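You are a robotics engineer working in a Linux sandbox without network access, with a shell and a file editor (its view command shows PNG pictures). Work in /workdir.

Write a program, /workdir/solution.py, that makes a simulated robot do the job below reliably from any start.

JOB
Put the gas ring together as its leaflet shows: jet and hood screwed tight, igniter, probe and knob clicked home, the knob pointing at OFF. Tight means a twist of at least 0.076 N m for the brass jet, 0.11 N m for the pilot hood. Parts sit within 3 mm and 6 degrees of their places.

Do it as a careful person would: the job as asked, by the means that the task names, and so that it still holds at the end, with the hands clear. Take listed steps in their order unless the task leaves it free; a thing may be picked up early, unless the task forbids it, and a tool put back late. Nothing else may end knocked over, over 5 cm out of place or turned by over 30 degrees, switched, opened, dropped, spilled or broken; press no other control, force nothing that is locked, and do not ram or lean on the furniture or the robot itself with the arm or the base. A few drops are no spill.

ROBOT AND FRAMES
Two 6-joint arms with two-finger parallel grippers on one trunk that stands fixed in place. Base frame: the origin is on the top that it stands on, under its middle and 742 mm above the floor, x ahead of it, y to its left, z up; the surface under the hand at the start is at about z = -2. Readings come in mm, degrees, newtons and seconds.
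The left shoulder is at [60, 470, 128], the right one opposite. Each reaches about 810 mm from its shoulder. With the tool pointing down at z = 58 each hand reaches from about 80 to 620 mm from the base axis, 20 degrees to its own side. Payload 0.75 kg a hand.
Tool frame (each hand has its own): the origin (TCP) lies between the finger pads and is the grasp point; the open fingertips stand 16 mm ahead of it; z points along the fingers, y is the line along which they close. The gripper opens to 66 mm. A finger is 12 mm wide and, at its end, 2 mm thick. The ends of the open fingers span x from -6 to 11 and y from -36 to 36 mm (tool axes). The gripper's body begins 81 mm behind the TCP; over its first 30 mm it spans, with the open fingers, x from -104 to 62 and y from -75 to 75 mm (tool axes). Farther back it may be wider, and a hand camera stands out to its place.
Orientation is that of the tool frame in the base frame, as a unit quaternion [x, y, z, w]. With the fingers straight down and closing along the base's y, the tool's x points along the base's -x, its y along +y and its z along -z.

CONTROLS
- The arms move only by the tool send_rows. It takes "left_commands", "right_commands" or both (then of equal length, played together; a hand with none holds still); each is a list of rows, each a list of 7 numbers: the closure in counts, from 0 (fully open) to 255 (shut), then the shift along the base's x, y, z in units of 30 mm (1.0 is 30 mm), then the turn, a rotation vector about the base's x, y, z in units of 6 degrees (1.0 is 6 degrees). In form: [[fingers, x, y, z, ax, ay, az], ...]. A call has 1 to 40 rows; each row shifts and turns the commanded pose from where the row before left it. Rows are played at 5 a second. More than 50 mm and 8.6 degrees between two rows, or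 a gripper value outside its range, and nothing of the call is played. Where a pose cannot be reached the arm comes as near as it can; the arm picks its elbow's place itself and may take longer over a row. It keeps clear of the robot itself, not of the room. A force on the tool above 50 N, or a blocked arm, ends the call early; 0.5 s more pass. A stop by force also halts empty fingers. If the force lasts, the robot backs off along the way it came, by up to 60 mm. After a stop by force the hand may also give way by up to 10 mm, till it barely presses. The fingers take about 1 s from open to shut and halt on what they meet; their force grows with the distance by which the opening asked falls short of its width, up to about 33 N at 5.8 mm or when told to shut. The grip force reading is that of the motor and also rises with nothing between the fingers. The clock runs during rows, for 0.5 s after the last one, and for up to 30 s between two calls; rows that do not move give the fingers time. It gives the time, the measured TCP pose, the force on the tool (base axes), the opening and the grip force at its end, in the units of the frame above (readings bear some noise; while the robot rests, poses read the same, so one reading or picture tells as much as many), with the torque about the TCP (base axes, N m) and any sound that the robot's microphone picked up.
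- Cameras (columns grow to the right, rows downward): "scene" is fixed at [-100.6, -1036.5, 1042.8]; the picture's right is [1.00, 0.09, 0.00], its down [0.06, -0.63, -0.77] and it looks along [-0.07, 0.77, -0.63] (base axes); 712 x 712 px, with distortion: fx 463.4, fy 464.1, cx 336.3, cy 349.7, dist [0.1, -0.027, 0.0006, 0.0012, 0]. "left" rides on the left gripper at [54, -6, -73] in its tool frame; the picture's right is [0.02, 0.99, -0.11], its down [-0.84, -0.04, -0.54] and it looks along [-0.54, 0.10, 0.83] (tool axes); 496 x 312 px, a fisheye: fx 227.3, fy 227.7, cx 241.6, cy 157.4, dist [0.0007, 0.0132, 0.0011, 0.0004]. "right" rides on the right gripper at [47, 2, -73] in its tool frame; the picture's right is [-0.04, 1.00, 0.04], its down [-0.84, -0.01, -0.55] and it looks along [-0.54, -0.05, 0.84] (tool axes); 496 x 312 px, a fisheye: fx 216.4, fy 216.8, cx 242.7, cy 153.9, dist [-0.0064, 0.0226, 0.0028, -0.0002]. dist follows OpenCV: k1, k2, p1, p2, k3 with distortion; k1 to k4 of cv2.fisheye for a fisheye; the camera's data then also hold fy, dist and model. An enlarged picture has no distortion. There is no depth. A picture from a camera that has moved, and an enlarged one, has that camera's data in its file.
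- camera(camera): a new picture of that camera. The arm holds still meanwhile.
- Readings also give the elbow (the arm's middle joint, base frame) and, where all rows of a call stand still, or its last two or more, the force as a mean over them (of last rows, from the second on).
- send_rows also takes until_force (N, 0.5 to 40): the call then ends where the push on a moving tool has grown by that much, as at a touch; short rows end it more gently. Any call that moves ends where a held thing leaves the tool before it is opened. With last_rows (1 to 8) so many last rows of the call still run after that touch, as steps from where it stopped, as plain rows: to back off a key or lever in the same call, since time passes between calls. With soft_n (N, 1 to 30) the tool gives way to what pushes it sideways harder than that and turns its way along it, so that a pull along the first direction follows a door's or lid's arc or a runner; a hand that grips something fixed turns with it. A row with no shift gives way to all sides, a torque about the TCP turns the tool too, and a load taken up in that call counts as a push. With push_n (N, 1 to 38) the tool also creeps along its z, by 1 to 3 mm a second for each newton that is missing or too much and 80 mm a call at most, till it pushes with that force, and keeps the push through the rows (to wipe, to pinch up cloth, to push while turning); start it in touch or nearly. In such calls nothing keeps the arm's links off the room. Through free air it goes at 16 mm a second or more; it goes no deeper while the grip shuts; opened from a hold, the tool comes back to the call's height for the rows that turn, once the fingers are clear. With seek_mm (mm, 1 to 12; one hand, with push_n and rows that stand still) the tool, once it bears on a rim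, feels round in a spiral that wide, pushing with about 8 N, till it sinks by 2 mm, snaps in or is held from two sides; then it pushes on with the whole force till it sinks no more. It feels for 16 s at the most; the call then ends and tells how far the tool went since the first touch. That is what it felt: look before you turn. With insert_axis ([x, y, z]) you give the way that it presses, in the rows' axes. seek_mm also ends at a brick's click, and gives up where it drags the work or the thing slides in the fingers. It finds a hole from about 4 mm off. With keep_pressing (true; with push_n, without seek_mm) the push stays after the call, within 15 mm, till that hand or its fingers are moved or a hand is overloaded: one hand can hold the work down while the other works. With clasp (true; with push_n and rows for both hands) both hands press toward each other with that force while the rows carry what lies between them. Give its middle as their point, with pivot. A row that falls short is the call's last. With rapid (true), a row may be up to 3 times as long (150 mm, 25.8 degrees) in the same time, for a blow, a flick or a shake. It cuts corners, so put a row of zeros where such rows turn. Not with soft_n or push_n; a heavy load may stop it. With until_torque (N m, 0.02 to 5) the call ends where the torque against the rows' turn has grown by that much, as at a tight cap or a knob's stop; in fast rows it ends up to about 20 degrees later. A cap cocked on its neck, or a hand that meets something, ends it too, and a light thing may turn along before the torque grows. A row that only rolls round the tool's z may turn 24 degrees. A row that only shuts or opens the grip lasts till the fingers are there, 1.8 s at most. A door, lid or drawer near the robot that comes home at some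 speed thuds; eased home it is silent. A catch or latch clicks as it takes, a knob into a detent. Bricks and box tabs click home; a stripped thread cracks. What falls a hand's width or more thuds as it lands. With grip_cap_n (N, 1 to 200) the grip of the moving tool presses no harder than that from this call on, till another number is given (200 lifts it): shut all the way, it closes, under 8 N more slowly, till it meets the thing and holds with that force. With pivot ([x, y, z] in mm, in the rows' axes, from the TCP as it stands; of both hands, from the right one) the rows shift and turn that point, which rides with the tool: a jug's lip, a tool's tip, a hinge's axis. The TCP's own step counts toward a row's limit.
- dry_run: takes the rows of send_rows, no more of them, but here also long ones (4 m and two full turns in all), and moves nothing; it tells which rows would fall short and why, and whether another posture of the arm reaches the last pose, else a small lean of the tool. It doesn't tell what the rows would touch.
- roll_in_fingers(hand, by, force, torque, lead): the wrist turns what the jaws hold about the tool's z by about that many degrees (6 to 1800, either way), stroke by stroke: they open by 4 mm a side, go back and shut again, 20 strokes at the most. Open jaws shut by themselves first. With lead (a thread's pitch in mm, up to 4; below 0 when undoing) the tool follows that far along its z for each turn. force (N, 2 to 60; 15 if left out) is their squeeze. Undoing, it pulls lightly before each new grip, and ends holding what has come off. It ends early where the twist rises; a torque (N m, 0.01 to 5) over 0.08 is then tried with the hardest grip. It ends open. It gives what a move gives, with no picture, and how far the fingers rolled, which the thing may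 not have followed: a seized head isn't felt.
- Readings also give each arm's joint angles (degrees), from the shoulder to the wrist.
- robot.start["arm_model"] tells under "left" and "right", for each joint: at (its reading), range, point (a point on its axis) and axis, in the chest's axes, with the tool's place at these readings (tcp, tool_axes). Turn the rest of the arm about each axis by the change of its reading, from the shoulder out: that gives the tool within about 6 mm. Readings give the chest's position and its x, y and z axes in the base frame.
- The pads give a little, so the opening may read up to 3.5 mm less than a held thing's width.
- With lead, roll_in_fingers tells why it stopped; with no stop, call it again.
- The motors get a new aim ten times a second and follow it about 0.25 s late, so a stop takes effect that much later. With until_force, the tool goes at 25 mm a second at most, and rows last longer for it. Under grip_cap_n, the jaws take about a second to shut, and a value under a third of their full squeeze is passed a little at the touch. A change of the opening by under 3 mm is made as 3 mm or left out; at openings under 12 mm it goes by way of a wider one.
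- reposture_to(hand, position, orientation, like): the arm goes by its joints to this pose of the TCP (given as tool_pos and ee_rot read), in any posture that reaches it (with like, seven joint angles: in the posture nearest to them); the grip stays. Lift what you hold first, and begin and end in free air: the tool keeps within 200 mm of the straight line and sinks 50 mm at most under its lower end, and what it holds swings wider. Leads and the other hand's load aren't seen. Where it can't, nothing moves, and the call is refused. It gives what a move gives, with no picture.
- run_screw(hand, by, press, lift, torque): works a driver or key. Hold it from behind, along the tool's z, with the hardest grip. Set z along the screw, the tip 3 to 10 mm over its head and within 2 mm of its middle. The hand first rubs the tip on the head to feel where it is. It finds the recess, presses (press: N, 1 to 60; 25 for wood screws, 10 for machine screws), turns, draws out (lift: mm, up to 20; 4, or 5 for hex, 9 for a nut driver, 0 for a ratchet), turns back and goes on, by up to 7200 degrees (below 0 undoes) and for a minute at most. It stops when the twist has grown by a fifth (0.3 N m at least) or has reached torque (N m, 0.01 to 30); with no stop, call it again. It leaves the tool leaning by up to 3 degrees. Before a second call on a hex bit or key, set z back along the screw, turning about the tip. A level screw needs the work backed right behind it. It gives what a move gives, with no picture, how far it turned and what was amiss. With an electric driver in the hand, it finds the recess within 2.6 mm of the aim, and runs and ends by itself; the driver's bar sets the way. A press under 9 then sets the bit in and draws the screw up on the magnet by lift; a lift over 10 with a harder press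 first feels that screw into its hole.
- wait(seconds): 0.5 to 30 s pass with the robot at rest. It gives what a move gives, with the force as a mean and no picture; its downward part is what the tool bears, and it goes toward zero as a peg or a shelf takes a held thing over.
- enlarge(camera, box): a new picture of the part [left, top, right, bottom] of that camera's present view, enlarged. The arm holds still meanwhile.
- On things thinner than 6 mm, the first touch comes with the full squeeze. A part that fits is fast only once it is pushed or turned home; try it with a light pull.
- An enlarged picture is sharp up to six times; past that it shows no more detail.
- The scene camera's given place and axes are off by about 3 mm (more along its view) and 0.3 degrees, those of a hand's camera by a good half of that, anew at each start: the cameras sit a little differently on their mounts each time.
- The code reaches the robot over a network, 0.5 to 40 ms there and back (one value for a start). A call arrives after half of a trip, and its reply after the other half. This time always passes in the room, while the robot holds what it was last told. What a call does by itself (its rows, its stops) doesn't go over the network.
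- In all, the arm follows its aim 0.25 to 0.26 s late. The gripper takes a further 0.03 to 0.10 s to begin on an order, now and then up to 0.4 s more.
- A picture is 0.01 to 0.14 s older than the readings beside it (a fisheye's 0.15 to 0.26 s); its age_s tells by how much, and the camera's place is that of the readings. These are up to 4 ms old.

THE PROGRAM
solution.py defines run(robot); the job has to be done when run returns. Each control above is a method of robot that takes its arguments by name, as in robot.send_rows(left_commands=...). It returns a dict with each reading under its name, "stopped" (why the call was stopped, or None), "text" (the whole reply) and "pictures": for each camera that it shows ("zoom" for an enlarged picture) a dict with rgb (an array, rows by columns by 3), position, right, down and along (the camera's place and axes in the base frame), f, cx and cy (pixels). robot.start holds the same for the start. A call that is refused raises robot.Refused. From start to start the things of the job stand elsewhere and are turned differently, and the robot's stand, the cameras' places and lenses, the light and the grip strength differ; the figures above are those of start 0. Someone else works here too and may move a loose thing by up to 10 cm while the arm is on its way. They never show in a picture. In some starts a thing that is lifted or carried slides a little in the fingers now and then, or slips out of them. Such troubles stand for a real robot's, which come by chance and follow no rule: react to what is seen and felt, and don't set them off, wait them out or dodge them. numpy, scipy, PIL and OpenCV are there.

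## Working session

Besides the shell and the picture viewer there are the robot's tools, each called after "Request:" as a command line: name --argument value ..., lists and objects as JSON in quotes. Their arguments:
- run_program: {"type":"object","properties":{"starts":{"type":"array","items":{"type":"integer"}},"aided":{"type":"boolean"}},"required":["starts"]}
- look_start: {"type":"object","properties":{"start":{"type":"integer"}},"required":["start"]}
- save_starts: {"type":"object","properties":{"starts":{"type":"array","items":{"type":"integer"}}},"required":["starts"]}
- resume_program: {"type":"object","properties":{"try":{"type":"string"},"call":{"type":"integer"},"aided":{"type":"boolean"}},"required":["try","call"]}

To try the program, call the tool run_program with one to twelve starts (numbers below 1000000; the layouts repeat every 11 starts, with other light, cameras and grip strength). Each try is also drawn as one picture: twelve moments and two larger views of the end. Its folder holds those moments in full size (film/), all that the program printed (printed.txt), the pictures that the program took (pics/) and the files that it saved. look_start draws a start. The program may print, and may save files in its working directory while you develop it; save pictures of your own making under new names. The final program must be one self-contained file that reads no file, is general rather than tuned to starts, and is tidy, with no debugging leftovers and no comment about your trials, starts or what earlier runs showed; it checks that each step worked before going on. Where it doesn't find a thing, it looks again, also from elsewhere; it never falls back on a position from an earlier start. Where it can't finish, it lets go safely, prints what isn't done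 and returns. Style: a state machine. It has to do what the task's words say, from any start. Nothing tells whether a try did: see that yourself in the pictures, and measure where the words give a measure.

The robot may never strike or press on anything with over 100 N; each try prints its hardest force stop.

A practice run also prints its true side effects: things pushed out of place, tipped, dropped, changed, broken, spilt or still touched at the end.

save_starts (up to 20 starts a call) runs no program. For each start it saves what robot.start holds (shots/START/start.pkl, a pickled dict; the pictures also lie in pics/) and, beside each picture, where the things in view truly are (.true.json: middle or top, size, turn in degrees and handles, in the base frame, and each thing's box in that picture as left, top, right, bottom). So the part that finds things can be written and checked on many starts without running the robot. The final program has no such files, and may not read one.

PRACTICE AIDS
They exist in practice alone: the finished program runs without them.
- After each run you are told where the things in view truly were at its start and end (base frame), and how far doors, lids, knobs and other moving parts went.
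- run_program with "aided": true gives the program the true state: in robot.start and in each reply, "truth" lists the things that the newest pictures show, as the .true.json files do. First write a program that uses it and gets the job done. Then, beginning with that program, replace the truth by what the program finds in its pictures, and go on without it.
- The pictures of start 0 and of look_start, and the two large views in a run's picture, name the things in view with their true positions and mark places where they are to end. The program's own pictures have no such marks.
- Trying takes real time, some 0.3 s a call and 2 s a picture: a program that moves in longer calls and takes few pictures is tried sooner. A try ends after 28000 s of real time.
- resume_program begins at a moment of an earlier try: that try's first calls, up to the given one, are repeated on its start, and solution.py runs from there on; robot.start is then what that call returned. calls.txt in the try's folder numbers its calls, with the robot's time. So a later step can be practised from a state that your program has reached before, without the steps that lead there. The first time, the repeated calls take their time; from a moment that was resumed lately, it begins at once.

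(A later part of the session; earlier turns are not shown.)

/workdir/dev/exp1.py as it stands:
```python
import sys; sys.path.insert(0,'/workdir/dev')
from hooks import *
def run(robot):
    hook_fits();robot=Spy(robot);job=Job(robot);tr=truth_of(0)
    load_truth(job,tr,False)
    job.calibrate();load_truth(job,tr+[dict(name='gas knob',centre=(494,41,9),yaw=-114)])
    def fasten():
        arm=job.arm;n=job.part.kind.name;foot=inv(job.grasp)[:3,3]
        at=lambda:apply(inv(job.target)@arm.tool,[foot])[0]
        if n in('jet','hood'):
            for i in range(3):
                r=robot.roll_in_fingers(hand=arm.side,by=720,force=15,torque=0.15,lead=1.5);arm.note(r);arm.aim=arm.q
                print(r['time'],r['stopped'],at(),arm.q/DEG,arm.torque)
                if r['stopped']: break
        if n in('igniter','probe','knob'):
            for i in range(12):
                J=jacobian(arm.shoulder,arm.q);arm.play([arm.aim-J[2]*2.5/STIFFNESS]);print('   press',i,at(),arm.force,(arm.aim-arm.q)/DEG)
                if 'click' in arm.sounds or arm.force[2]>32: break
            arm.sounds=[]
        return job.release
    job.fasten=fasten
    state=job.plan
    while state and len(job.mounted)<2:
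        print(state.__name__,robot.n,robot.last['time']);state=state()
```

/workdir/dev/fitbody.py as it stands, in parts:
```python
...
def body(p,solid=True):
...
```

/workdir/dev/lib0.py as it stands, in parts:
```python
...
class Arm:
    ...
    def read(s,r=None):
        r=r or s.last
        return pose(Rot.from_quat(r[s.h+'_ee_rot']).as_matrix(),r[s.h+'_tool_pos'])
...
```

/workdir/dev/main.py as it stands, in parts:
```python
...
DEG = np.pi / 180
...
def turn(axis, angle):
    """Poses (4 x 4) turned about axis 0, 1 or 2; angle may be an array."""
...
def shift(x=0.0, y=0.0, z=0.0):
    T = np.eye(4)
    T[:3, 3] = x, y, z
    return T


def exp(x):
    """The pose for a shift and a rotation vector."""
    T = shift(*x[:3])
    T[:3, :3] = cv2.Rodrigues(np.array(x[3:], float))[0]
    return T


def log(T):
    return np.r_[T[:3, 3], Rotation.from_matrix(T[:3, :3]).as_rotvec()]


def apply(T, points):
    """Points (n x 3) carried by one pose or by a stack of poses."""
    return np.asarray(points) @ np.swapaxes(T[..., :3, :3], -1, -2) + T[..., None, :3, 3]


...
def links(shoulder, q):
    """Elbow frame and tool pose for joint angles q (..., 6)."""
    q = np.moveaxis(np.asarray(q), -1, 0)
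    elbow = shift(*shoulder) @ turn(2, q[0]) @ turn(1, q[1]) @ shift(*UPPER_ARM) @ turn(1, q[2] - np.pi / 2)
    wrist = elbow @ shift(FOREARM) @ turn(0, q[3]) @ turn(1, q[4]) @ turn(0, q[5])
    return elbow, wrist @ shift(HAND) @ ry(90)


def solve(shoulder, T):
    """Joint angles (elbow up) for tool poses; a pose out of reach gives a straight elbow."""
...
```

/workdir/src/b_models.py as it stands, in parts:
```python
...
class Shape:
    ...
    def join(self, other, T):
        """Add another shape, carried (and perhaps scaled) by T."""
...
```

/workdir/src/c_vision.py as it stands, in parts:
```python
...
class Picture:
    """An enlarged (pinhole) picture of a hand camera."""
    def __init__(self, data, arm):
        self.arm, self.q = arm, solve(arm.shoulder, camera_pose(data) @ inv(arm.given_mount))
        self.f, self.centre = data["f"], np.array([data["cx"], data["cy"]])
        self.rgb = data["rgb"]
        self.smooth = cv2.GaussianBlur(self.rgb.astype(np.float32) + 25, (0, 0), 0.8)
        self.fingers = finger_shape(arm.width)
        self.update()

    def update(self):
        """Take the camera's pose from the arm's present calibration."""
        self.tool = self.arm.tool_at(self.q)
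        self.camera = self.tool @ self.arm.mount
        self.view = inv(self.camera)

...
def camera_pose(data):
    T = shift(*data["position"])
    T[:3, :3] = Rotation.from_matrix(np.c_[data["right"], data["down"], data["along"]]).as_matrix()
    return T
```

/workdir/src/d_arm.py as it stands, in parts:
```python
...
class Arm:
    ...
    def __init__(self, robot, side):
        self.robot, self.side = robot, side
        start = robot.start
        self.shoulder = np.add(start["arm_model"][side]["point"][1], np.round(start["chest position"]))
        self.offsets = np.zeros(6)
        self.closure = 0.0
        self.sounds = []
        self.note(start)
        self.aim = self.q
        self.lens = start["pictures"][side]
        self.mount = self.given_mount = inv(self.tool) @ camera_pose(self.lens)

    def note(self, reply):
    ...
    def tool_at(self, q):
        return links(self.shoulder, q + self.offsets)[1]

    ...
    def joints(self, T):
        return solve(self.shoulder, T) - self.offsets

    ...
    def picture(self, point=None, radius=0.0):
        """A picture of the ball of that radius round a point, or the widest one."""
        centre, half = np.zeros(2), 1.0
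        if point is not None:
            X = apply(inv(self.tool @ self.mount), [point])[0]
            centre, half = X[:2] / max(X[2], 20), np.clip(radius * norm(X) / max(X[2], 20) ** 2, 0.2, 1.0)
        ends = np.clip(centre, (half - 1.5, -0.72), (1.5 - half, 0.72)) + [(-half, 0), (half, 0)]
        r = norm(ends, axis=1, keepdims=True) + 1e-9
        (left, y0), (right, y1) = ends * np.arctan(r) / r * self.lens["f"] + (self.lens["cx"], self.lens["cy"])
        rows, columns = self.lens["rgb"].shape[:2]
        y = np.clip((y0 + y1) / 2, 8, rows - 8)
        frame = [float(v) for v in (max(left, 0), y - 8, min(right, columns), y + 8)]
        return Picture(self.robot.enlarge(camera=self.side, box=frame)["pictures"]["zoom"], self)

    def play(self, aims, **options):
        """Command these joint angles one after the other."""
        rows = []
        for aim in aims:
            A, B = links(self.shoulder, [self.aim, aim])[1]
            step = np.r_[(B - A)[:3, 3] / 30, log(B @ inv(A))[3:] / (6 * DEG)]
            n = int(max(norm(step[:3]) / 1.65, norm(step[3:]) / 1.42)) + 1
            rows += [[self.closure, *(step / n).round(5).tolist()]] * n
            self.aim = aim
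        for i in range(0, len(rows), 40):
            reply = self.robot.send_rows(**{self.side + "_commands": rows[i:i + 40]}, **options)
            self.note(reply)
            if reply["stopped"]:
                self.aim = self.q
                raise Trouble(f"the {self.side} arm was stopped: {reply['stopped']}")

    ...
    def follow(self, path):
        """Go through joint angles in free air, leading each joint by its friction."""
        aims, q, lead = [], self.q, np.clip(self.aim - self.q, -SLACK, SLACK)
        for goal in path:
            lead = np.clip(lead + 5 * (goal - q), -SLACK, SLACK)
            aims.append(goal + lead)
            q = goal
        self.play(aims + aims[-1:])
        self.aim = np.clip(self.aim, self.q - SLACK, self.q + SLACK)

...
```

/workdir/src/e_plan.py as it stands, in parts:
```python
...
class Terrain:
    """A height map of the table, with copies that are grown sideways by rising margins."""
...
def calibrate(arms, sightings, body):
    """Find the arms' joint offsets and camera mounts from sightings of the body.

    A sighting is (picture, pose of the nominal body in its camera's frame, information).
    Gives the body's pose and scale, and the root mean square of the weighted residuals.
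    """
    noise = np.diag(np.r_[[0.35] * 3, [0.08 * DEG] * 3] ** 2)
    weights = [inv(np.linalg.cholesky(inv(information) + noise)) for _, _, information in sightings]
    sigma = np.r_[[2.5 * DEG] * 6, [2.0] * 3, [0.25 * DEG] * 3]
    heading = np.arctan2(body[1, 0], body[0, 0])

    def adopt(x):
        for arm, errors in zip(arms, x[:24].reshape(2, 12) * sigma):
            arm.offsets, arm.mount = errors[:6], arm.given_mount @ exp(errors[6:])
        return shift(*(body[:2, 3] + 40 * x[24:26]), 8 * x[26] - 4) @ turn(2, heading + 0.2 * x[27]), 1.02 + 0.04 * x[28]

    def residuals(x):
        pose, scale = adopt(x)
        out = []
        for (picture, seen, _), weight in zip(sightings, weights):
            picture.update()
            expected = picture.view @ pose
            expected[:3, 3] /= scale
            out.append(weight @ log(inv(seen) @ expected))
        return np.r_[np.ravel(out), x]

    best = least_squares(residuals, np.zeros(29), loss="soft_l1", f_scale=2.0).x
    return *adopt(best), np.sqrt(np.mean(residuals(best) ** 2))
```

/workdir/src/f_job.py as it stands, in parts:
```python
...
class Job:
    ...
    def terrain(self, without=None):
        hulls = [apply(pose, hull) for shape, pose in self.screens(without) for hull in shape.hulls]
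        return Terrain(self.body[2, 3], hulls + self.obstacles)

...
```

```bash
cd /workdir && python3 - <<'EOF'
def sub(p,*pairs):
    s=open(p).read()
    for a,b in zip(pairs[::2],pairs[1::2]):
        assert a in s,a
        s=s.replace(a,b)
    open(p,'w').write(s)
open('tools/ed.py','w').write('''def sub(p,*pairs):
    p='/workdir/'+p;s=open(p).read()
    for a,b in zip(pairs[::2],pairs[1::2]):
        assert s.count(a)==1,(s.count(a),a)
        s=s.replace(a,b)
    open(p,'w').write(s)
def between(p,a,b,new):
    p='/workdir/'+p;s=open(p).read();i=s.index(a);j=s.index(b,i+1) if b else len(s)
    open(p,'w').write(s[:i]+new+s[j:])
''')
sub('src/d_arm.py',
'''        self.offsets = np.zeros(6)
''','''        self.offsets, self.stand = np.zeros(6), np.eye(4)
        self.mounts_read = []
        self.calm = True
''',
'''        return links(self.shoulder, q + self.offsets)[1]''','''        return self.stand @ links(self.shoulder, q + self.offsets)[1]''',
'''        return solve(self.shoulder, T) - self.offsets''','''        return solve(self.shoulder, inv(self.stand) @ T) - self.offsets''',
'''        centre, half = np.zeros(2), 1.0
''','''        if not self.calm:
            self.note(self.robot.wait(seconds=0.5))
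            self.calm = True
        centre, half = np.zeros(2), 1.0
''',
'''        return Picture(self.robot.enlarge(camera=self.side, box=frame)["pictures"]["zoom"], self)
''','''        data = self.robot.enlarge(camera=self.side, box=frame)["pictures"]["zoom"]
        self.mounts_read.append(log(inv(links(self.shoulder, self.q)[1]) @ camera_pose(data)))
        return Picture(data, self)
''',
'''            self.note(reply)
            if''','''            self.note(reply)
            self.calm = False
            if''',
'self.play(aims + aims[-1:])','self.play(aims + aims[-1:])')
sub('src/c_vision.py',
'''        self.arm, self.q = arm, solve(arm.shoulder, camera_pose(data) @ inv(arm.given_mount))''','''        self.arm, self.camera_read = arm, camera_pose(data)''',
'''        self.tool = self.arm.tool_at(self.q)
        self.camera = self.tool @ self.arm.mount
''','''        arm = self.arm
        self.tool = arm.tool_at(solve(arm.shoulder, self.camera_read @ inv(arm.given_mount)))
        self.camera = self.tool @ arm.mount
''')
sub('src/e_plan.py',
'''    noise = np.diag(np.r_[[0.35] * 3, [0.08 * DEG] * 3] ** 2)''','''    noise = np.diag(np.r_[[0.25] * 3, [0.06 * DEG] * 3] ** 2)''',
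'''[0.25 * DEG] * 3]
''','''[0.25 * DEG] * 3, [1.5] * 3, [0.5 * DEG] * 3]
    for arm in arms:
        arm.given_mount = exp(np.mean(arm.mounts_read, axis=0))
''',
'''zip(arms, x[:24].reshape(2, 12) * sigma)''','''zip(arms, x[5:].reshape(2, 18) * sigma)''',
'''exp(errors[6:])
        return shift(*(body[:2, 3] + 40 * x[24:26]), 8 * x[26] - 4) @ turn(2, heading + 0.2 * x[27]), 1.02 + 0.04 * x[28]''',
'''exp(errors[6:12])
            arm.stand = shift(*arm.shoulder) @ exp(errors[12:]) @ shift(*-arm.shoulder)
        return shift(*(body[:2, 3] + 40 * x[:2]), 10 * x[2]) @ turn(2, heading + 0.2 * x[3]), 1 + 0.06 * x[4]''',
'np.zeros(29)','np.zeros(41)')
sub('src/f_job.py','return Terrain(self.body[2, 3], hulls + self.obstacles)',
'''floor = self.body[2, 3]
        if without is not None:
            floor = min(floor, apply(without.pose, without.kind.shape.corners)[:, 2].min())
        return Terrain(floor, hulls + self.obstacles)''')
EOF
cat >> dev/hooks.py <<'EOF'
def quiet(f):
    def run(robot):
        out=sys.stdout;sys.stdout=open('log.txt','w',buffering=1)
        try: f(robot)
        except Exception: traceback.print_exc(file=sys.stdout)
        sys.stdout=out;print(''.join(l[:200] for l in open('log.txt').readlines()[-3:]))
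    return run
EOF
sed -i 's/^def run/@quiet\ndef run/' dev/exp1.py; cp dev/exp1.py solution.py; python3 tools/build.py
```

```text
1089 lines
```

Request:
run_program --starts '[0]' --aided true

```text
start 0: the program ran to its end; ended at 237 s after 184 calls; force stops 0; side effects: none; picture: runs/016_start0/film.png
truly, at the start (base frame, mm): gas ring body middle [250.0, 175.0, 25.0], turned -174.0 degrees; air collar middle [467.0, 501.0, 17.0], turned -120.0 degrees; burner dish middle [293.0, 440.0, 10.0], turned 9.0 degrees; burner cross middle [438.0, 374.0, 20.0], turned -86.0 degrees; burner head middle [425.0, 232.0, 7.0], turned 129.0 degrees; burner head middle [564.0, 435.0, 7.0], turned 26.0 degrees; burner head middle [127.0, -34.0, 7.0], turned -96.0 degrees; burner head middle [445.0, 92.0, 7.0], turned -91.0 degrees; pan support middle [343.0, -123.0, 49.0], turned -74.0 degrees; pan support middle [388.0, -110.0, 49.0], turned -74.0 degrees; pan support middle [433.0, -97.0, 49.0], turned -74.0 degrees; pan support middle [477.0, -84.0, 49.0], turned -74.0 degrees; brass jet middle [214.0, -37.0, 6.0], turned 117.0 degrees; pilot hood middle [456.0, 181.0, 5.0], turned -119.0 degrees; spark igniter middle [401.0, -210.0, 33.0], turned -13.0 degrees; flame probe middle [464.0, -195.0, 33.0], turned -4.0 degrees
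truly, at the end (base frame, mm): gas ring body middle [250.0, 175.0, 25.0], turned -174.0 degrees; air collar middle [467.0, 501.0, 17.0], turned -120.0 degrees; burner dish middle [293.0, 440.0, 10.0], turned 9.0 degrees; burner cross middle [438.0, 374.0, 20.0], turned -86.0 degrees; burner head middle [425.0, 232.0, 7.0], turned 129.0 degrees; burner head middle [564.0, 435.0, 7.0], turned 26.0 degrees; burner head middle [127.0, -34.0, 7.0], turned -96.0 degrees; burner head middle [445.0, 92.0, 7.0], turned -91.0 degrees; pan support middle [343.0, -123.0, 49.0], turned -74.0 degrees; pan support middle [388.0, -110.0, 49.0], turned -74.0 degrees; pan support middle [433.0, -97.0, 49.0], turned -74.0 degrees; pan support middle [477.0, -84.0, 49.0], turned -74.0 degrees; brass jet middle [282.0, 186.0, 56.0], turned 144.0 degrees; pilot hood middle [456.0, 181.0, 5.0], turned -119.0 degrees; spark igniter middle [301.0, 211.0, 65.0], turned -129.0 degrees; flame probe middle [464.0, -195.0, 33.0], turned -4.0 degrees
#31   body 0.59 [ 0.06  0.22 -0.05 -0.01  0.01  0.01]
#32   loose 0.51 [ 1.04 -0.49  1.02 -1.04 -0.06  3.07]
   result [ 0.98  0.3  -1.92  0.17 -0.23  3.05]
```

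```bash
cd /workdir && grep -v " cal " runs/016_start0/log.txt | cut -c1-300
```

```text
calibrated 0.9985208179923026 0.6061396016310583 [286.17 188.05  -1.82  -0.    -0.    -3.03] [array([ 0.38, -0.53, -0.06, -0.6 , -0.81,  2.17]), array([-0.85,  0.13, -0.05,  3.01, -1.42, -1.47])]
plan 44 82.5
PLAN jet [np.float64(0.4)] left 0 lean 0
approach 44 82.5
#15   loose 0.76 [-0.34 -4.65 -0.9   0.15 -0.01 -0.34]
#16   loose 0.75 [ 0.36  0.42 -0.2   0.26 -0.06 -2.53]
take 51 101.2
   at part 11.6 [  1.5   -0.48 -11.61  -0.11   0.56  -0.7 ]
#17   held 0.75 15.8 [-0.    0.21 -0.09  0.3   0.08  0.01]
carry 64 110.7
seat 65 113.0
#18   held 0.77 15.8 [-0.12 -0.01  0.22 -0.12  0.05 -0.  ]
#19   body 0.76 [0.13 0.07 0.04 0.01 0.   0.  ]
   entry [0.58 0.29 7.27] [-0.01  0.01  0.24] [ 1.7 -1.5  3.7]
   down 2.0 [ 0.61 -0.32  1.97] [-2.8  3.3 23.8] []
fasten 79 122.2
      [80 roll_in_fingers] ['fingers rolled: 0.0', 'strokes: 0', 'stopped: the grip shut on nothing']
136.2 the grip shut on nothing [-1.32 -0.8   5.78] [-51.75   6.84 111.13   1.11  61.92 174.25] [ 0.21  0.05 -0.07]
release 80 136.2
#20   body 0.72 [-0.    0.22  0.02 -0.01  0.01  0.01]
#21   loose 0.73 [-0.22  1.74 -2.75  0.19 -0.54  4.65]
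   result [  0.27   0.03   3.    -0.07   0.15 -19.72]
plan 91 143.5
PLAN igniter [np.float64(9.2), np.float64(5.0), np.float64(5.0), np.float64(5.0)] right None lean 0
approach 91 143.5
#22   loose 0.7 [ 4.69  1.86  0.27 -0.08 -0.03 -0.  ]
#23   loose 0.68 [ 0.06  0.18  0.25  0.06 -0.06  0.06]
take 99 159.9
   at part -1.6 [ 1.23  0.82  1.57  0.12  0.18 -0.5 ]
#24   held 0.64 10.0 [-0.31 -0.19  0.28  0.14  0.26  0.01]
carry 114 170.9
seat 115 175.5
#25   held 0.66 10.0 [-0.12 -0.05  0.31  0.02  0.15  0.  ]
   entry [-0.4  -0.66  1.16] [-0.67  0.03 -0.08] [ 2.6 10.7 -0.5]
   down 0.4 [0.14 1.18 0.4 ] [2.2 9.5 8.4] []
release 124 181.7
plan 132 187.8
PLAN igniter [np.float64(0.0)] left 1 lean 0
approach 132 187.8
#26   loose 0.71 [-0.46  0.41  0.74 -0.19  0.11  0.05]
#27   loose 0.66 [-0.32  0.43  0.03 -0.    0.09 -0.14]
take 139 199.6
   at part 19.2 [  0.19  -0.3  -19.22   0.33   0.09   0.1 ]
#28   held 0.7 10.0 [-0.34  0.09 -0.17  0.23 -0.11  0.  ]
carry 149 206.8
seat 150 213.4
#29   held 0.7 9.9 [-0.28 -0.08  0.44 -0.26  0.1  -0.  ]
#30   body 0.72 [ 0.11 -0.46  0.34 -0.01 -0.01  0.01]
   entry [ 0.06 -0.34  5.52] [ 0.39  0.43 -0.08] [ 6.9 -7.5  0.6]
   down 0.1 [-0.29  0.75  0.09] [ 2.6 -4.4 11.3] []
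fasten 161 220.5
   press 0 [-0.38  0.72  0.09] [ 0.7 -1.3 10.3] [ 0.05  0.64  0.61  0.02 -0.22 -0.17]
   press 1 [-0.38  0.72  0.09] [ 3.9 -4.3 14.8] [ 0.05  0.89  0.8   0.   -0.22 -0.17]
   press 2 [-0.43  0.71 -0.01] [ 0.2 -1.7 13.1] [ 0.02  1.2   0.88  0.02 -0.07 -0.21]
      [165 send_rows] ['heard: snap']
   press 3 [-0.1   0.89 -0.8 ] [ 4.5 -4.5 11.8] [ 0.08  1.39  0.98 -0.    0.08 -0.1 ]
   press 4 [-0.2  0.9 -0.8] [ 5.9 -6.7 21.4] [ 0.06  1.63  1.19 -0.02  0.07 -0.16]
   press 5 [-0.24  0.99 -0.79] [ 5.4 -5.9 21.5] [ 0.05  1.94  1.29 -0.    0.2  -0.19]
   press 6 [-0.16  1.02 -0.79] [ 4.5 -5.1 21.6] [-0.02  2.17  1.51  0.1   0.16 -0.26]
   press 7 [-0.16  1.02 -0.89] [ 5.5 -5.1 26.1] [-0.02  2.41  1.69  0.09  0.18 -0.26]
   press 8 [-0.32  0.79 -2.19] [ 4.9 -4.9 24. ] [-0.    2.66  1.59 -0.02  0.6  -0.2 ]
   press 9 [-0.32  0.79 -2.49] [ 9.8 -9.8 27.6] [-0.    2.88  1.75 -0.03  0.66 -0.2 ]
   press 10 [-0.32  0.79 -2.59] [ 8.1 -7.6 27.2] [-0.    3.12  1.93 -0.05  0.68 -0.2 ]
   press 11 [-0.55  0.76 -2.98] [10.1 -9.7 29. ] [ 0.02  3.42  1.97 -0.16  0.92 -0.13]
release 173 229.2
#31   body 0.59 [ 0.06  0.22 -0.05 -0.01  0.01  0.01]
#32   loose 0.51 [ 1.04 -0.49  1.02 -1.04 -0.06  3.07]
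   result [ 0.98  0.3  -1.92  0.17 -0.23  3.05]
```

```bash
cd /workdir && ls && wc -l src/* dev/*.py tools/*
```

```text
dev
pics
runs
shots
solution.py
src
start0
tools
      0 src/__pycache__
    115 src/a_geom.py
    300 src/b_models.py
    126 src/c_vision.py
    136 src/d_arm.py
    118 src/e_plan.py
    284 src/f_job.py
     55 dev/arm1.py
     16 dev/cal14.py
     30 dev/cal14b.py
     31 dev/cal7.py
     25 dev/exp1.py
     47 dev/fitbody.py
     24 dev/fitfinger.py
     66 dev/fitparts.py
     74 dev/hooks.py
     21 dev/id1.py
     21 dev/id2.py
     23 dev/id3.py
     10 dev/kin1.py
     40 dev/kin2.py
     71 dev/lib0.py
   1089 dev/main.py
     25 dev/ortho.py
      9 dev/t.py
    153 dev/vis0.py
      5 tools/build.py
      9 tools/ed.py
     19 tools/mont.py
   2942 totalwc: src/__pycache__: Is a directory
```

```bash
cd /workdir && cat src/a_geom.py src/b_models.py
```

```text
"""Assemble the gas ring with two soft arms.

The program is a state machine (class Job).  It rests on four layers:
models of the parts, edge-based vision that fits these models to pictures,
arms that calibrate themselves against the gas ring's body, and a planner
that picks grasps and paths on a height map of the table.
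Lengths are in mm, angles in radians unless a name says otherwise.
"""
import itertools
from collections import namedtuple
from functools import cache, cached_property

import cv2
import numpy as np
from numpy.linalg import inv, norm
from scipy.optimize import least_squares
from scipy.spatial import ConvexHull
from scipy.spatial.transform import Rotation

DEG = np.pi / 180
UP = np.array([0.0, 0.0, 1.0])


class Trouble(Exception):
    """A step did not work out."""


# ---------------------------------------------------------------- geometry

def turn(axis, angle):
    """Poses (4 x 4) turned about axis 0, 1 or 2; angle may be an array."""
    T = np.zeros(np.shape(angle) + (4, 4)) + np.eye(4)
    i, j = (axis + 1) % 3, (axis + 2) % 3
    T[..., i, i] = T[..., j, j] = np.cos(angle)
    T[..., j, i] = np.sin(angle)
    T[..., i, j] = -T[..., j, i]
    return T


def rx(degrees):
    return turn(0, np.multiply(degrees, DEG))


def ry(degrees):
    return turn(1, np.multiply(degrees, DEG))


def rz(degrees):
    return turn(2, np.multiply(degrees, DEG))


def shift(x=0.0, y=0.0, z=0.0):
    T = np.eye(4)
    T[:3, 3] = x, y, z
    return T


def exp(x):
    """The pose for a shift and a rotation vector."""
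    T = shift(*x[:3])
    T[:3, :3] = cv2.Rodrigues(np.array(x[3:], float))[0]
    return T


def log(T):
    return np.r_[T[:3, 3], Rotation.from_matrix(T[:3, :3]).as_rotvec()]


def apply(T, points):
    """Points (n x 3) carried by one pose or by a stack of poses."""
    return np.asarray(points) @ np.swapaxes(T[..., :3, :3], -1, -2) + T[..., None, :3, 3]


def angle_deg(a, b):
    return np.arccos(np.clip(np.sum(a * b, -1), -1, 1)) / DEG


DOWN = ry(180)

# -------------------------------------------------------------- kinematics

UPPER_ARM = (59.55, 0.0, 300.0)
FOREARM = 300.0
HAND = 199.72
LOWER_LIMITS = np.array([-170, -90, 30, -120, 20, -168]) * DEG
UPPER_LIMITS = np.array([170, 66, 165, 120, 122, 168]) * DEG


def links(shoulder, q):
    """Elbow frame and tool pose for joint angles q (..., 6)."""
    q = np.moveaxis(np.asarray(q), -1, 0)
    elbow = shift(*shoulder) @ turn(2, q[0]) @ turn(1, q[1]) @ shift(*UPPER_ARM) @ turn(1, q[2] - np.pi / 2)
    wrist = elbow @ shift(FOREARM) @ turn(0, q[3]) @ turn(1, q[4]) @ turn(0, q[5])
    return elbow, wrist @ shift(HAND) @ ry(90)


def solve(shoulder, T):
    """Joint angles (elbow up) for tool poses; a pose out of reach gives a straight elbow."""
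    w = T[..., :3, 3] - HAND * T[..., :3, 2] - shoulder
    a, b, d = norm(UPPER_ARM), FOREARM, norm(w, axis=-1)
    kink = np.arctan2(UPPER_ARM[0], UPPER_ARM[2])
    q0 = np.arctan2(w[..., 1], w[..., 0])
    q1 = np.arccos(w[..., 2] / d) - kink - np.arccos(np.clip((a * a + d * d - b * b) / (2 * a * d), -1, 1))
    q2 = kink + np.arccos(np.clip((d * d - a * a - b * b) / (2 * a * b), -1, 1))
    M = turn(1, np.pi / 2 - q1 - q2) @ turn(2, -q0) @ T @ ry(-90)
    return np.stack([q0, q1, q2, np.arctan2(M[..., 1, 0], -M[..., 2, 0]),
                     np.arccos(np.clip(M[..., 0, 0], -1, 1)), np.arctan2(M[..., 0, 1], M[..., 0, 2])], -1)


def jacobian(shoulder, q):
    """Shift and turn of the tool (base axes) for each joint."""
    T = links(shoulder, q)[1]
    D = (links(shoulder, q + 1e-6 * np.eye(6))[1] - T) / 1e-6
    W = D[:, :3, :3] @ T[:3, :3].T
    return np.vstack([D[:, :3, 3].T, W[:, 2, 1], W[:, 0, 2], W[:, 1, 0]])
# ------------------------------------------------------------------ shapes

def circle(radius, z, n, centre=(0, 0)):
    a = np.arange(n) * 2 * np.pi / n
    return np.c_[centre[0] + radius * np.cos(a), centre[1] + radius * np.sin(a), z + 0 * a]


def rectangle(a, b, z):
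    return np.array([[a, b, z], [-a, b, z], [-a, -b, z], [a, -b, z]], float)


def box(xs, ys, zs):
    return np.array(list(itertools.product(xs, ys, zs)), float)


class Shape:
    """A rigid thing: samples of its edges and round outlines, and its convex solids."""

    def __init__(self, *hulls):
        self.edges = np.zeros((0, 6))  # point, direction
        self.limbs = np.zeros((0, 9))  # centre, axis, radius, taper, side
        self.hulls = list(hulls)

    def line(self, a, b, n):
        step = np.subtract(b, a)
        t = (np.arange(n)[:, None] + 0.7) / (n + 0.4)
        self.edges = np.vstack([self.edges, np.c_[a + t * step, 0 * t + step / norm(step)]])

    def loop(self, corners, n):
        for a, b in zip(corners, np.roll(corners, -1, 0)):
            self.line(a, b, n)

    def ring(self, radius, z, n, centre=(0, 0)):
        self.edges = np.vstack([self.edges, np.c_[circle(radius, z, n, centre), np.cross(UP, circle(1, 0, n))]])

    def rod(self, a, b, r0, r1, n):
        step = np.subtract(b, a)
        for t, side in itertools.product((np.arange(n) + 0.5) / max(n, 1), (-1, 1)):
            limb = [*(a + t * step), *(step / norm(step)), r0 + t * (r1 - r0), (r1 - r0) / norm(step), side]
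            self.limbs = np.vstack([self.limbs, limb])

    def lathe(self, profile, n, centre=(0, 0)):
        for radius, z in profile:
            self.ring(radius, z, n, centre)
        for (r0, z0), (r1, z1) in zip(profile, profile[1:]):
            self.rod((*centre, z0), (*centre, z1), r0, r1, int((z1 - z0) / 2.6))
        self.hulls.append(np.vstack([circle(radius, z, 20, centre) for radius, z in profile]))

    def prism(self, low, high, n, m):
        self.loop(low, n)
        self.loop(high, n)
        for a, b in zip(low, high):
            self.line(a, b, m)
        self.hulls.append(np.vstack([low, high]))

    def join(self, other, T):
        """Add another shape, carried (and perhaps scaled) by T."""
        scale = norm(T[:3, 0])
        R = T[:3, :3].T / scale
        e, m = other.edges, other.limbs
        self.edges = np.vstack([self.edges, np.c_[apply(T, e[:, :3]), e[:, 3:] @ R]])
        self.limbs = np.vstack([self.limbs, np.c_[apply(T, m[:, :3]), m[:, 3:6] @ R, m[:, 6] * scale, m[:, 7:]]])
        self.hulls += [apply(T, hull) for hull in other.hulls]
        return self

    def scaled(self, scale):
        return Shape().join(self, np.diag([scale, scale, scale, 1]))

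    @cached_property
    def planes(self):
        return [np.unique(np.round(ConvexHull(hull).equations, 5), axis=0) for hull in self.hulls]

    @cached_property
    def corners(self):
        return np.vstack(self.hulls)

    @cached_property
    def middle(self):
        return (self.corners.min(0) + self.corners.max(0)) / 2

    @cached_property
    def radius(self):
        return norm(self.corners - self.middle, axis=1).max()

    def skin(self, spacing):
        """Points on the surface, about that far apart."""
        points = [self.corners]
        for hull in self.hulls:
            for triangle in hull[ConvexHull(hull).simplices]:
                n = int(2 * np.ptp(triangle, axis=0).max() / spacing) + 1
                points.append(np.array([(i, j, n - i - j) for i in range(n + 1) for j in range(n + 1 - i)]) @ triangle / n)
        points = np.vstack(points)
        return points[np.unique(np.round(points / spacing), axis=0, return_index=True)[1]]

    def outline(self, eye):
        """Points and directions of all edges as seen from the eye, and which of them exist."""
        centre, axis, radius, taper, side = np.split(self.limbs, [3, 6, 7, 8], axis=1)
        height = ((eye - centre) * axis).sum(1, keepdims=True)
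        out = eye - centre - height * axis
        distance = norm(out, axis=1, keepdims=True) + 1e-9
        c = np.clip((radius + taper * height) / distance, -1, 1)
        normal = (c * out + side * np.sqrt(1 - c * c) * np.cross(axis, out)) / distance
        return (np.vstack([self.edges[:, :3], centre + radius * normal]),
                np.vstack([self.edges[:, 3:], axis + taper * normal]),
                np.r_[np.ones(len(self.edges), bool), abs(c[:, 0]) < 0.9])

    def hides(self, eye, points, grow):
        hidden = np.zeros(len(points), bool)
        for planes in self.planes:
            slope = (points - eye) @ planes[:, :3].T + 1e-9
            t = (grow - planes[:, :3] @ eye - planes[:, 3]) / slope
            hidden |= np.where(slope < 0, t, 0).max(1, initial=0) < np.where(slope > 0, t, 1).min(1, initial=1)
        return hidden


# The gas ring at its nominal size.  Each thing's origin is the middle of its
# foot; the body's is on the burner's axis, with x toward the knob.
DECK = 32.0
BUSH = 21.97
SPINDLE = (128.07, -18.71)
PEG = 38.45
SOCKETS = [rz(a) @ shift(100, 0, DECK) for a in (45, 135, 225, 315)]


def body_shape():
    s = Shape()
    s.lathe([(40.25, 0), (40.25, 3.6), (38.37, 5.7)], 48)
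    s.prism(rectangle(11.96, 11.96, 5.7), rectangle(11.96, 11.96, 13.13), 6, 1)
    s.loop(rectangle(10.82, 10.82, 14.78), 6)
    s.hulls.append(np.vstack([rectangle(11.96, 11.96, 13.13), rectangle(10.82, 10.82, 14.78)]))
    s.lathe([(3.58, 14.78), (3.58, 21.5), (2.6, 22.27)], 8)
    for x in (-BUSH, BUSH):
        s.lathe([(6.71, 5.7), (6.71, 14.96)], 20, (x, -BUSH))
        s.ring(4.29, 14.96, 10, (x, -BUSH))
    for socket in shift(z=-DECK) @ SOCKETS:
        s.prism(apply(socket, rectangle(11.65, 8.85, 0)), apply(socket, rectangle(11.65, 8.85, 16.75)), 7, 5)
    s.lathe([(13.03, 0), (13.03, 3.64)], 32, SPINDLE)
    s.lathe([(3.68, 3.64), (3.68, 14.5), (2.58, 15.55)], 8, SPINDLE)
    for x in (-1.43, 1.43):
        s.line((SPINDLE[0] + x, 0.46, 0), (SPINDLE[0] + x, 21.84, 0), 8)
    rim = rectangle(126.15, 93.4, -4.5) + (32.65, 0, 0)
    for a, b in zip(rim, np.roll(rim, -1, 0)):
        s.rod(a, b, 4.5, 4.5, 14)
    s.hulls.append(np.vstack([rim + 4.49 * UP, box((-98, 163.3), (-97.9, 97.9), (-4.5, -DECK))]))
    return Shape().join(s, shift(z=DECK))


def turned_shape(*profile):
    s = Shape()
    s.lathe(profile, 32)
    return s


def knob_shape():
    s = turned_shape((17.7, 0), (16.28, 19.6))
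    for y in (-1.45, 1.45):
        s.line((4, y, 21.85), (15.8, y, 21.85), 10)
    return s


def pin_shape():
    s = Shape()
    s.lathe([(3.0, 0), (3.0, 6.43)], 12)
    s.lathe([(5.8, 6.43), (5.8, 38.1), (3.8, 42.2)], 20)
    s.lathe([(1.88, 42.2), (1.14, 53.5)], 8)
    return s


def collar_shape():
    s = Shape()
    s.prism(rectangle(16.82, 16.82, 0), rectangle(16.82, 16.82, 37.2), 10, 8)
    s.loop(rectangle(13.67, 13.67, 37.2), 8)
    return s


def dish_shape():
    s = Shape()
    for radius, z, n in ((77.43, 22.4, 90), (74.58, 22.4, 90), (43.89, 9.53, 60), (40.96, 9.53, 60)):
        s.ring(radius, z, n)
    wall = box((74.8, 77.4), (0,), (1, 22.3))
    floor = np.array([(41.5, 0, 0), (41.5, 0, 6), (75, 0, 10), (75, 0, 1)])
    for section, a in itertools.product((wall, floor), range(0, 360, 20)):
        s.hulls.append(np.vstack(apply(rz([a, a + 20]), section)))
    return s


def cross_shape():
    s = Shape(box((-12, 12), (-12, 12), (0, 8.9)), box((-PEG, PEG), (-8, 8), (8.9, 16.5)),
              box((-8, 8), (-PEG, PEG), (8.9, 16.5)))
    for centre in circle(PEG, 0, 4)[:, :2]:
        s.lathe([(12.6, 8.9), (12.6, 16.74)], 20, centre)
        s.lathe([(7.37, 16.74), (7.37, 23.67), (6.09, 25.26)], 16, centre)
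    s.lathe([(8.3, 17.2), (8.3, 36.3)], 16)
    s.lathe([(2.7, 36.3), (2.7, 41.6), (1.77, 42.6)], 8)
    return s


def support_shape():
    s = Shape(box((-7.45, 7.45), (-4.54, 4.54), (0, 72.7)))
    for corner in rectangle(7.45, 4.54, 0):
        s.line(corner + 2 * UP, corner + 72.7 * UP, 18)
    side = np.array([(7.45, 0, 72.7), (7.45, 0, 83.5), (3.95, 0, 87), (-48.7, 0, 87), (-48.7, 0, 81.1), (-7.45, 0, 72.7)])
    faces = [side + (0, y, 0) for y in (-4.54, 4.54)]
    for k, n in enumerate((3, 1, 12, 2, 10)):
        for face in faces:
            s.line(face[k], face[k + 1], n)
        s.line(faces[0][k], faces[1][k], 3 if k else 0)
    s.hulls.append(np.vstack(faces))
    return s


FINGER = np.vstack([box((-6, 11), (0, 2.5), (16,)), box((-11, 15), (0, 10), (0,)),
                    box((-27, 30), (0, 29), (-45,)), box((-20, 20), (0, 32), (-69,))])
PALM = Shape(box((-18, 20), (-78, 78), (-69, -95)), box((-118, -35), (-26, 26), (-92, -137)),
             box((-36, 30), (-30, 30), (-95, -230)), box((20, 70), (-22, 22), (-60, -100)))


def finger_shape(opening):
    return Shape(*[(FINGER + (0, opening / 2, 0)) * (1, side, 1) for side in (-1, 1)])


@cache
def hand_skin(opening):
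    return np.vstack([finger_shape(opening).skin(5), PALM.skin(11)])


# ---------------------------------------------------------- kinds of parts

PAD = np.array([0.0, 0.0, 10.0])  # where the fingertips hold a part (tool frame)
TILTS = range(-50, 51, 10)


def pinch(point, heading, tilt):
    """The tool's pose on a part; a tilt above 0 lifts the camera's side."""
    return shift(*point) @ rz(heading) @ ry(tilt) @ DOWN @ shift(*-PAD)


def tip_drop(tilt):
    """How high the pads must be for the fingertips to clear the surface."""
    return 2 + np.max(apply(ry(tilt), FINGER[:4] - PAD)[:, 2])


def round_grasps(width, height, least=0.0, headings=(0,)):
    """Grasps across a low round part, from above and from below: (pose, width, cost)."""
    grasps = []
    for heading, tilt in itertools.product(headings, TILTS):
        z = max(least, tip_drop(tilt))
        grasps.append((pinch((0, 0, z), heading, tilt), width, 0))
        grasps.append((pinch((0, 0, height - z), heading, tilt + 180), width, 1))
    return grasps


def pin_grasps():
    return [(pinch((0, 0, z), 0, tilt), 11.6, cost) for tilt in TILTS for z, cost in ((21, 0), (30, 0.5))]


def support_grasps():
    grasps = []
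    for heading, tilt in itertools.product((0, 180), TILTS):
        grasps.append((pinch((-1, 0, 70), heading, tilt), 9.1, 0))
        if abs(tilt) > 35:
            grasps.append((pinch((0, 0, 50), heading + 90, tilt), 14.9, 3))
    return grasps


class Kind:
    """A sort of part.

    folds: its symmetry about z.  opening: of the jaws on the way to it.
    depth: how far it slides on after the first touch.  hover: the height over
    its seat from which it is let down.  rests: the ways it can lie on a table.
    """

    def __init__(self, name, scale, shape, folds, grasps, opening, depth, hover, rests):
        self.name, self.shape, self.opening = name, shape.scaled(scale), opening
        self.depth, self.hover = depth * scale, hover * scale
        self.turns = rz(np.arange(folds) * 360 / folds)
        self.grasps, self.widths, self.costs = (np.array(column, float) for column in zip(*grasps))
        self.grasps[:, :3, 3] += (scale - 1) * apply(self.grasps, [PAD])[:, 0]
        self.widths *= scale
        self.rests = [shift(z=-apply(R, self.shape.corners)[:, 2].min()) @ R for R in rx(rests)]
        self.skin = self.shape.skin(6)


def make_kinds(scale):
    any_way = (0, 90, 180)
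    rows = [
        ("jet", turned_shape((8.8, 0), (8.8, 12.7), (6.14, 15.1)), 24, round_grasps(17.6, 15.1), 36, 7.5, 22, any_way),
        ("igniter", pin_shape(), 24, pin_grasps(), 32, 6.4, 22, (0, 90)),
        ("probe", pin_shape(), 24, pin_grasps(), 32, 6.4, 22, (0, 90)),
        ("collar", collar_shape(), 4, round_grasps(33.6, 37.2, 30), 52, 9.1, 66, any_way),
        ("dish", dish_shape(), 24, [(pinch((0, y, 19.5), 0, t), 2.9, 0) for y in (-76, 76) for t in (-10, 0, 10)],
         18, 5.7, 76, (0,)),
        ("cross", cross_shape(), 4, [(pinch((0, 0, 26 + abs(t) / 12), 45, t), 16.6, 0) for t in TILTS], 32, 8.9, 36, (0,)),
        ("head", turned_shape((14.1, 0), (14.1, 14.64), (12.23, 17.8)), 24, round_grasps(28.2, 17.8, 9), 44, 8.5, 23, any_way),
        ("hood", turned_shape((11.05, 0), (11.05, 11.15), (8.42, 13.8)), 24, round_grasps(22.1, 13.8), 38, 6.3, 21, any_way),
        ("support", support_shape(), 1, support_grasps(), 28, 16.7, 31, (0, 90, -90)),
        ("knob", knob_shape(), 1, round_grasps(34.5, 21, 11, range(0, 360, 15)), 52, 11.9, 26, any_way),
    ]
    return {name: Kind(name, scale, *row) for name, *row in rows}
```

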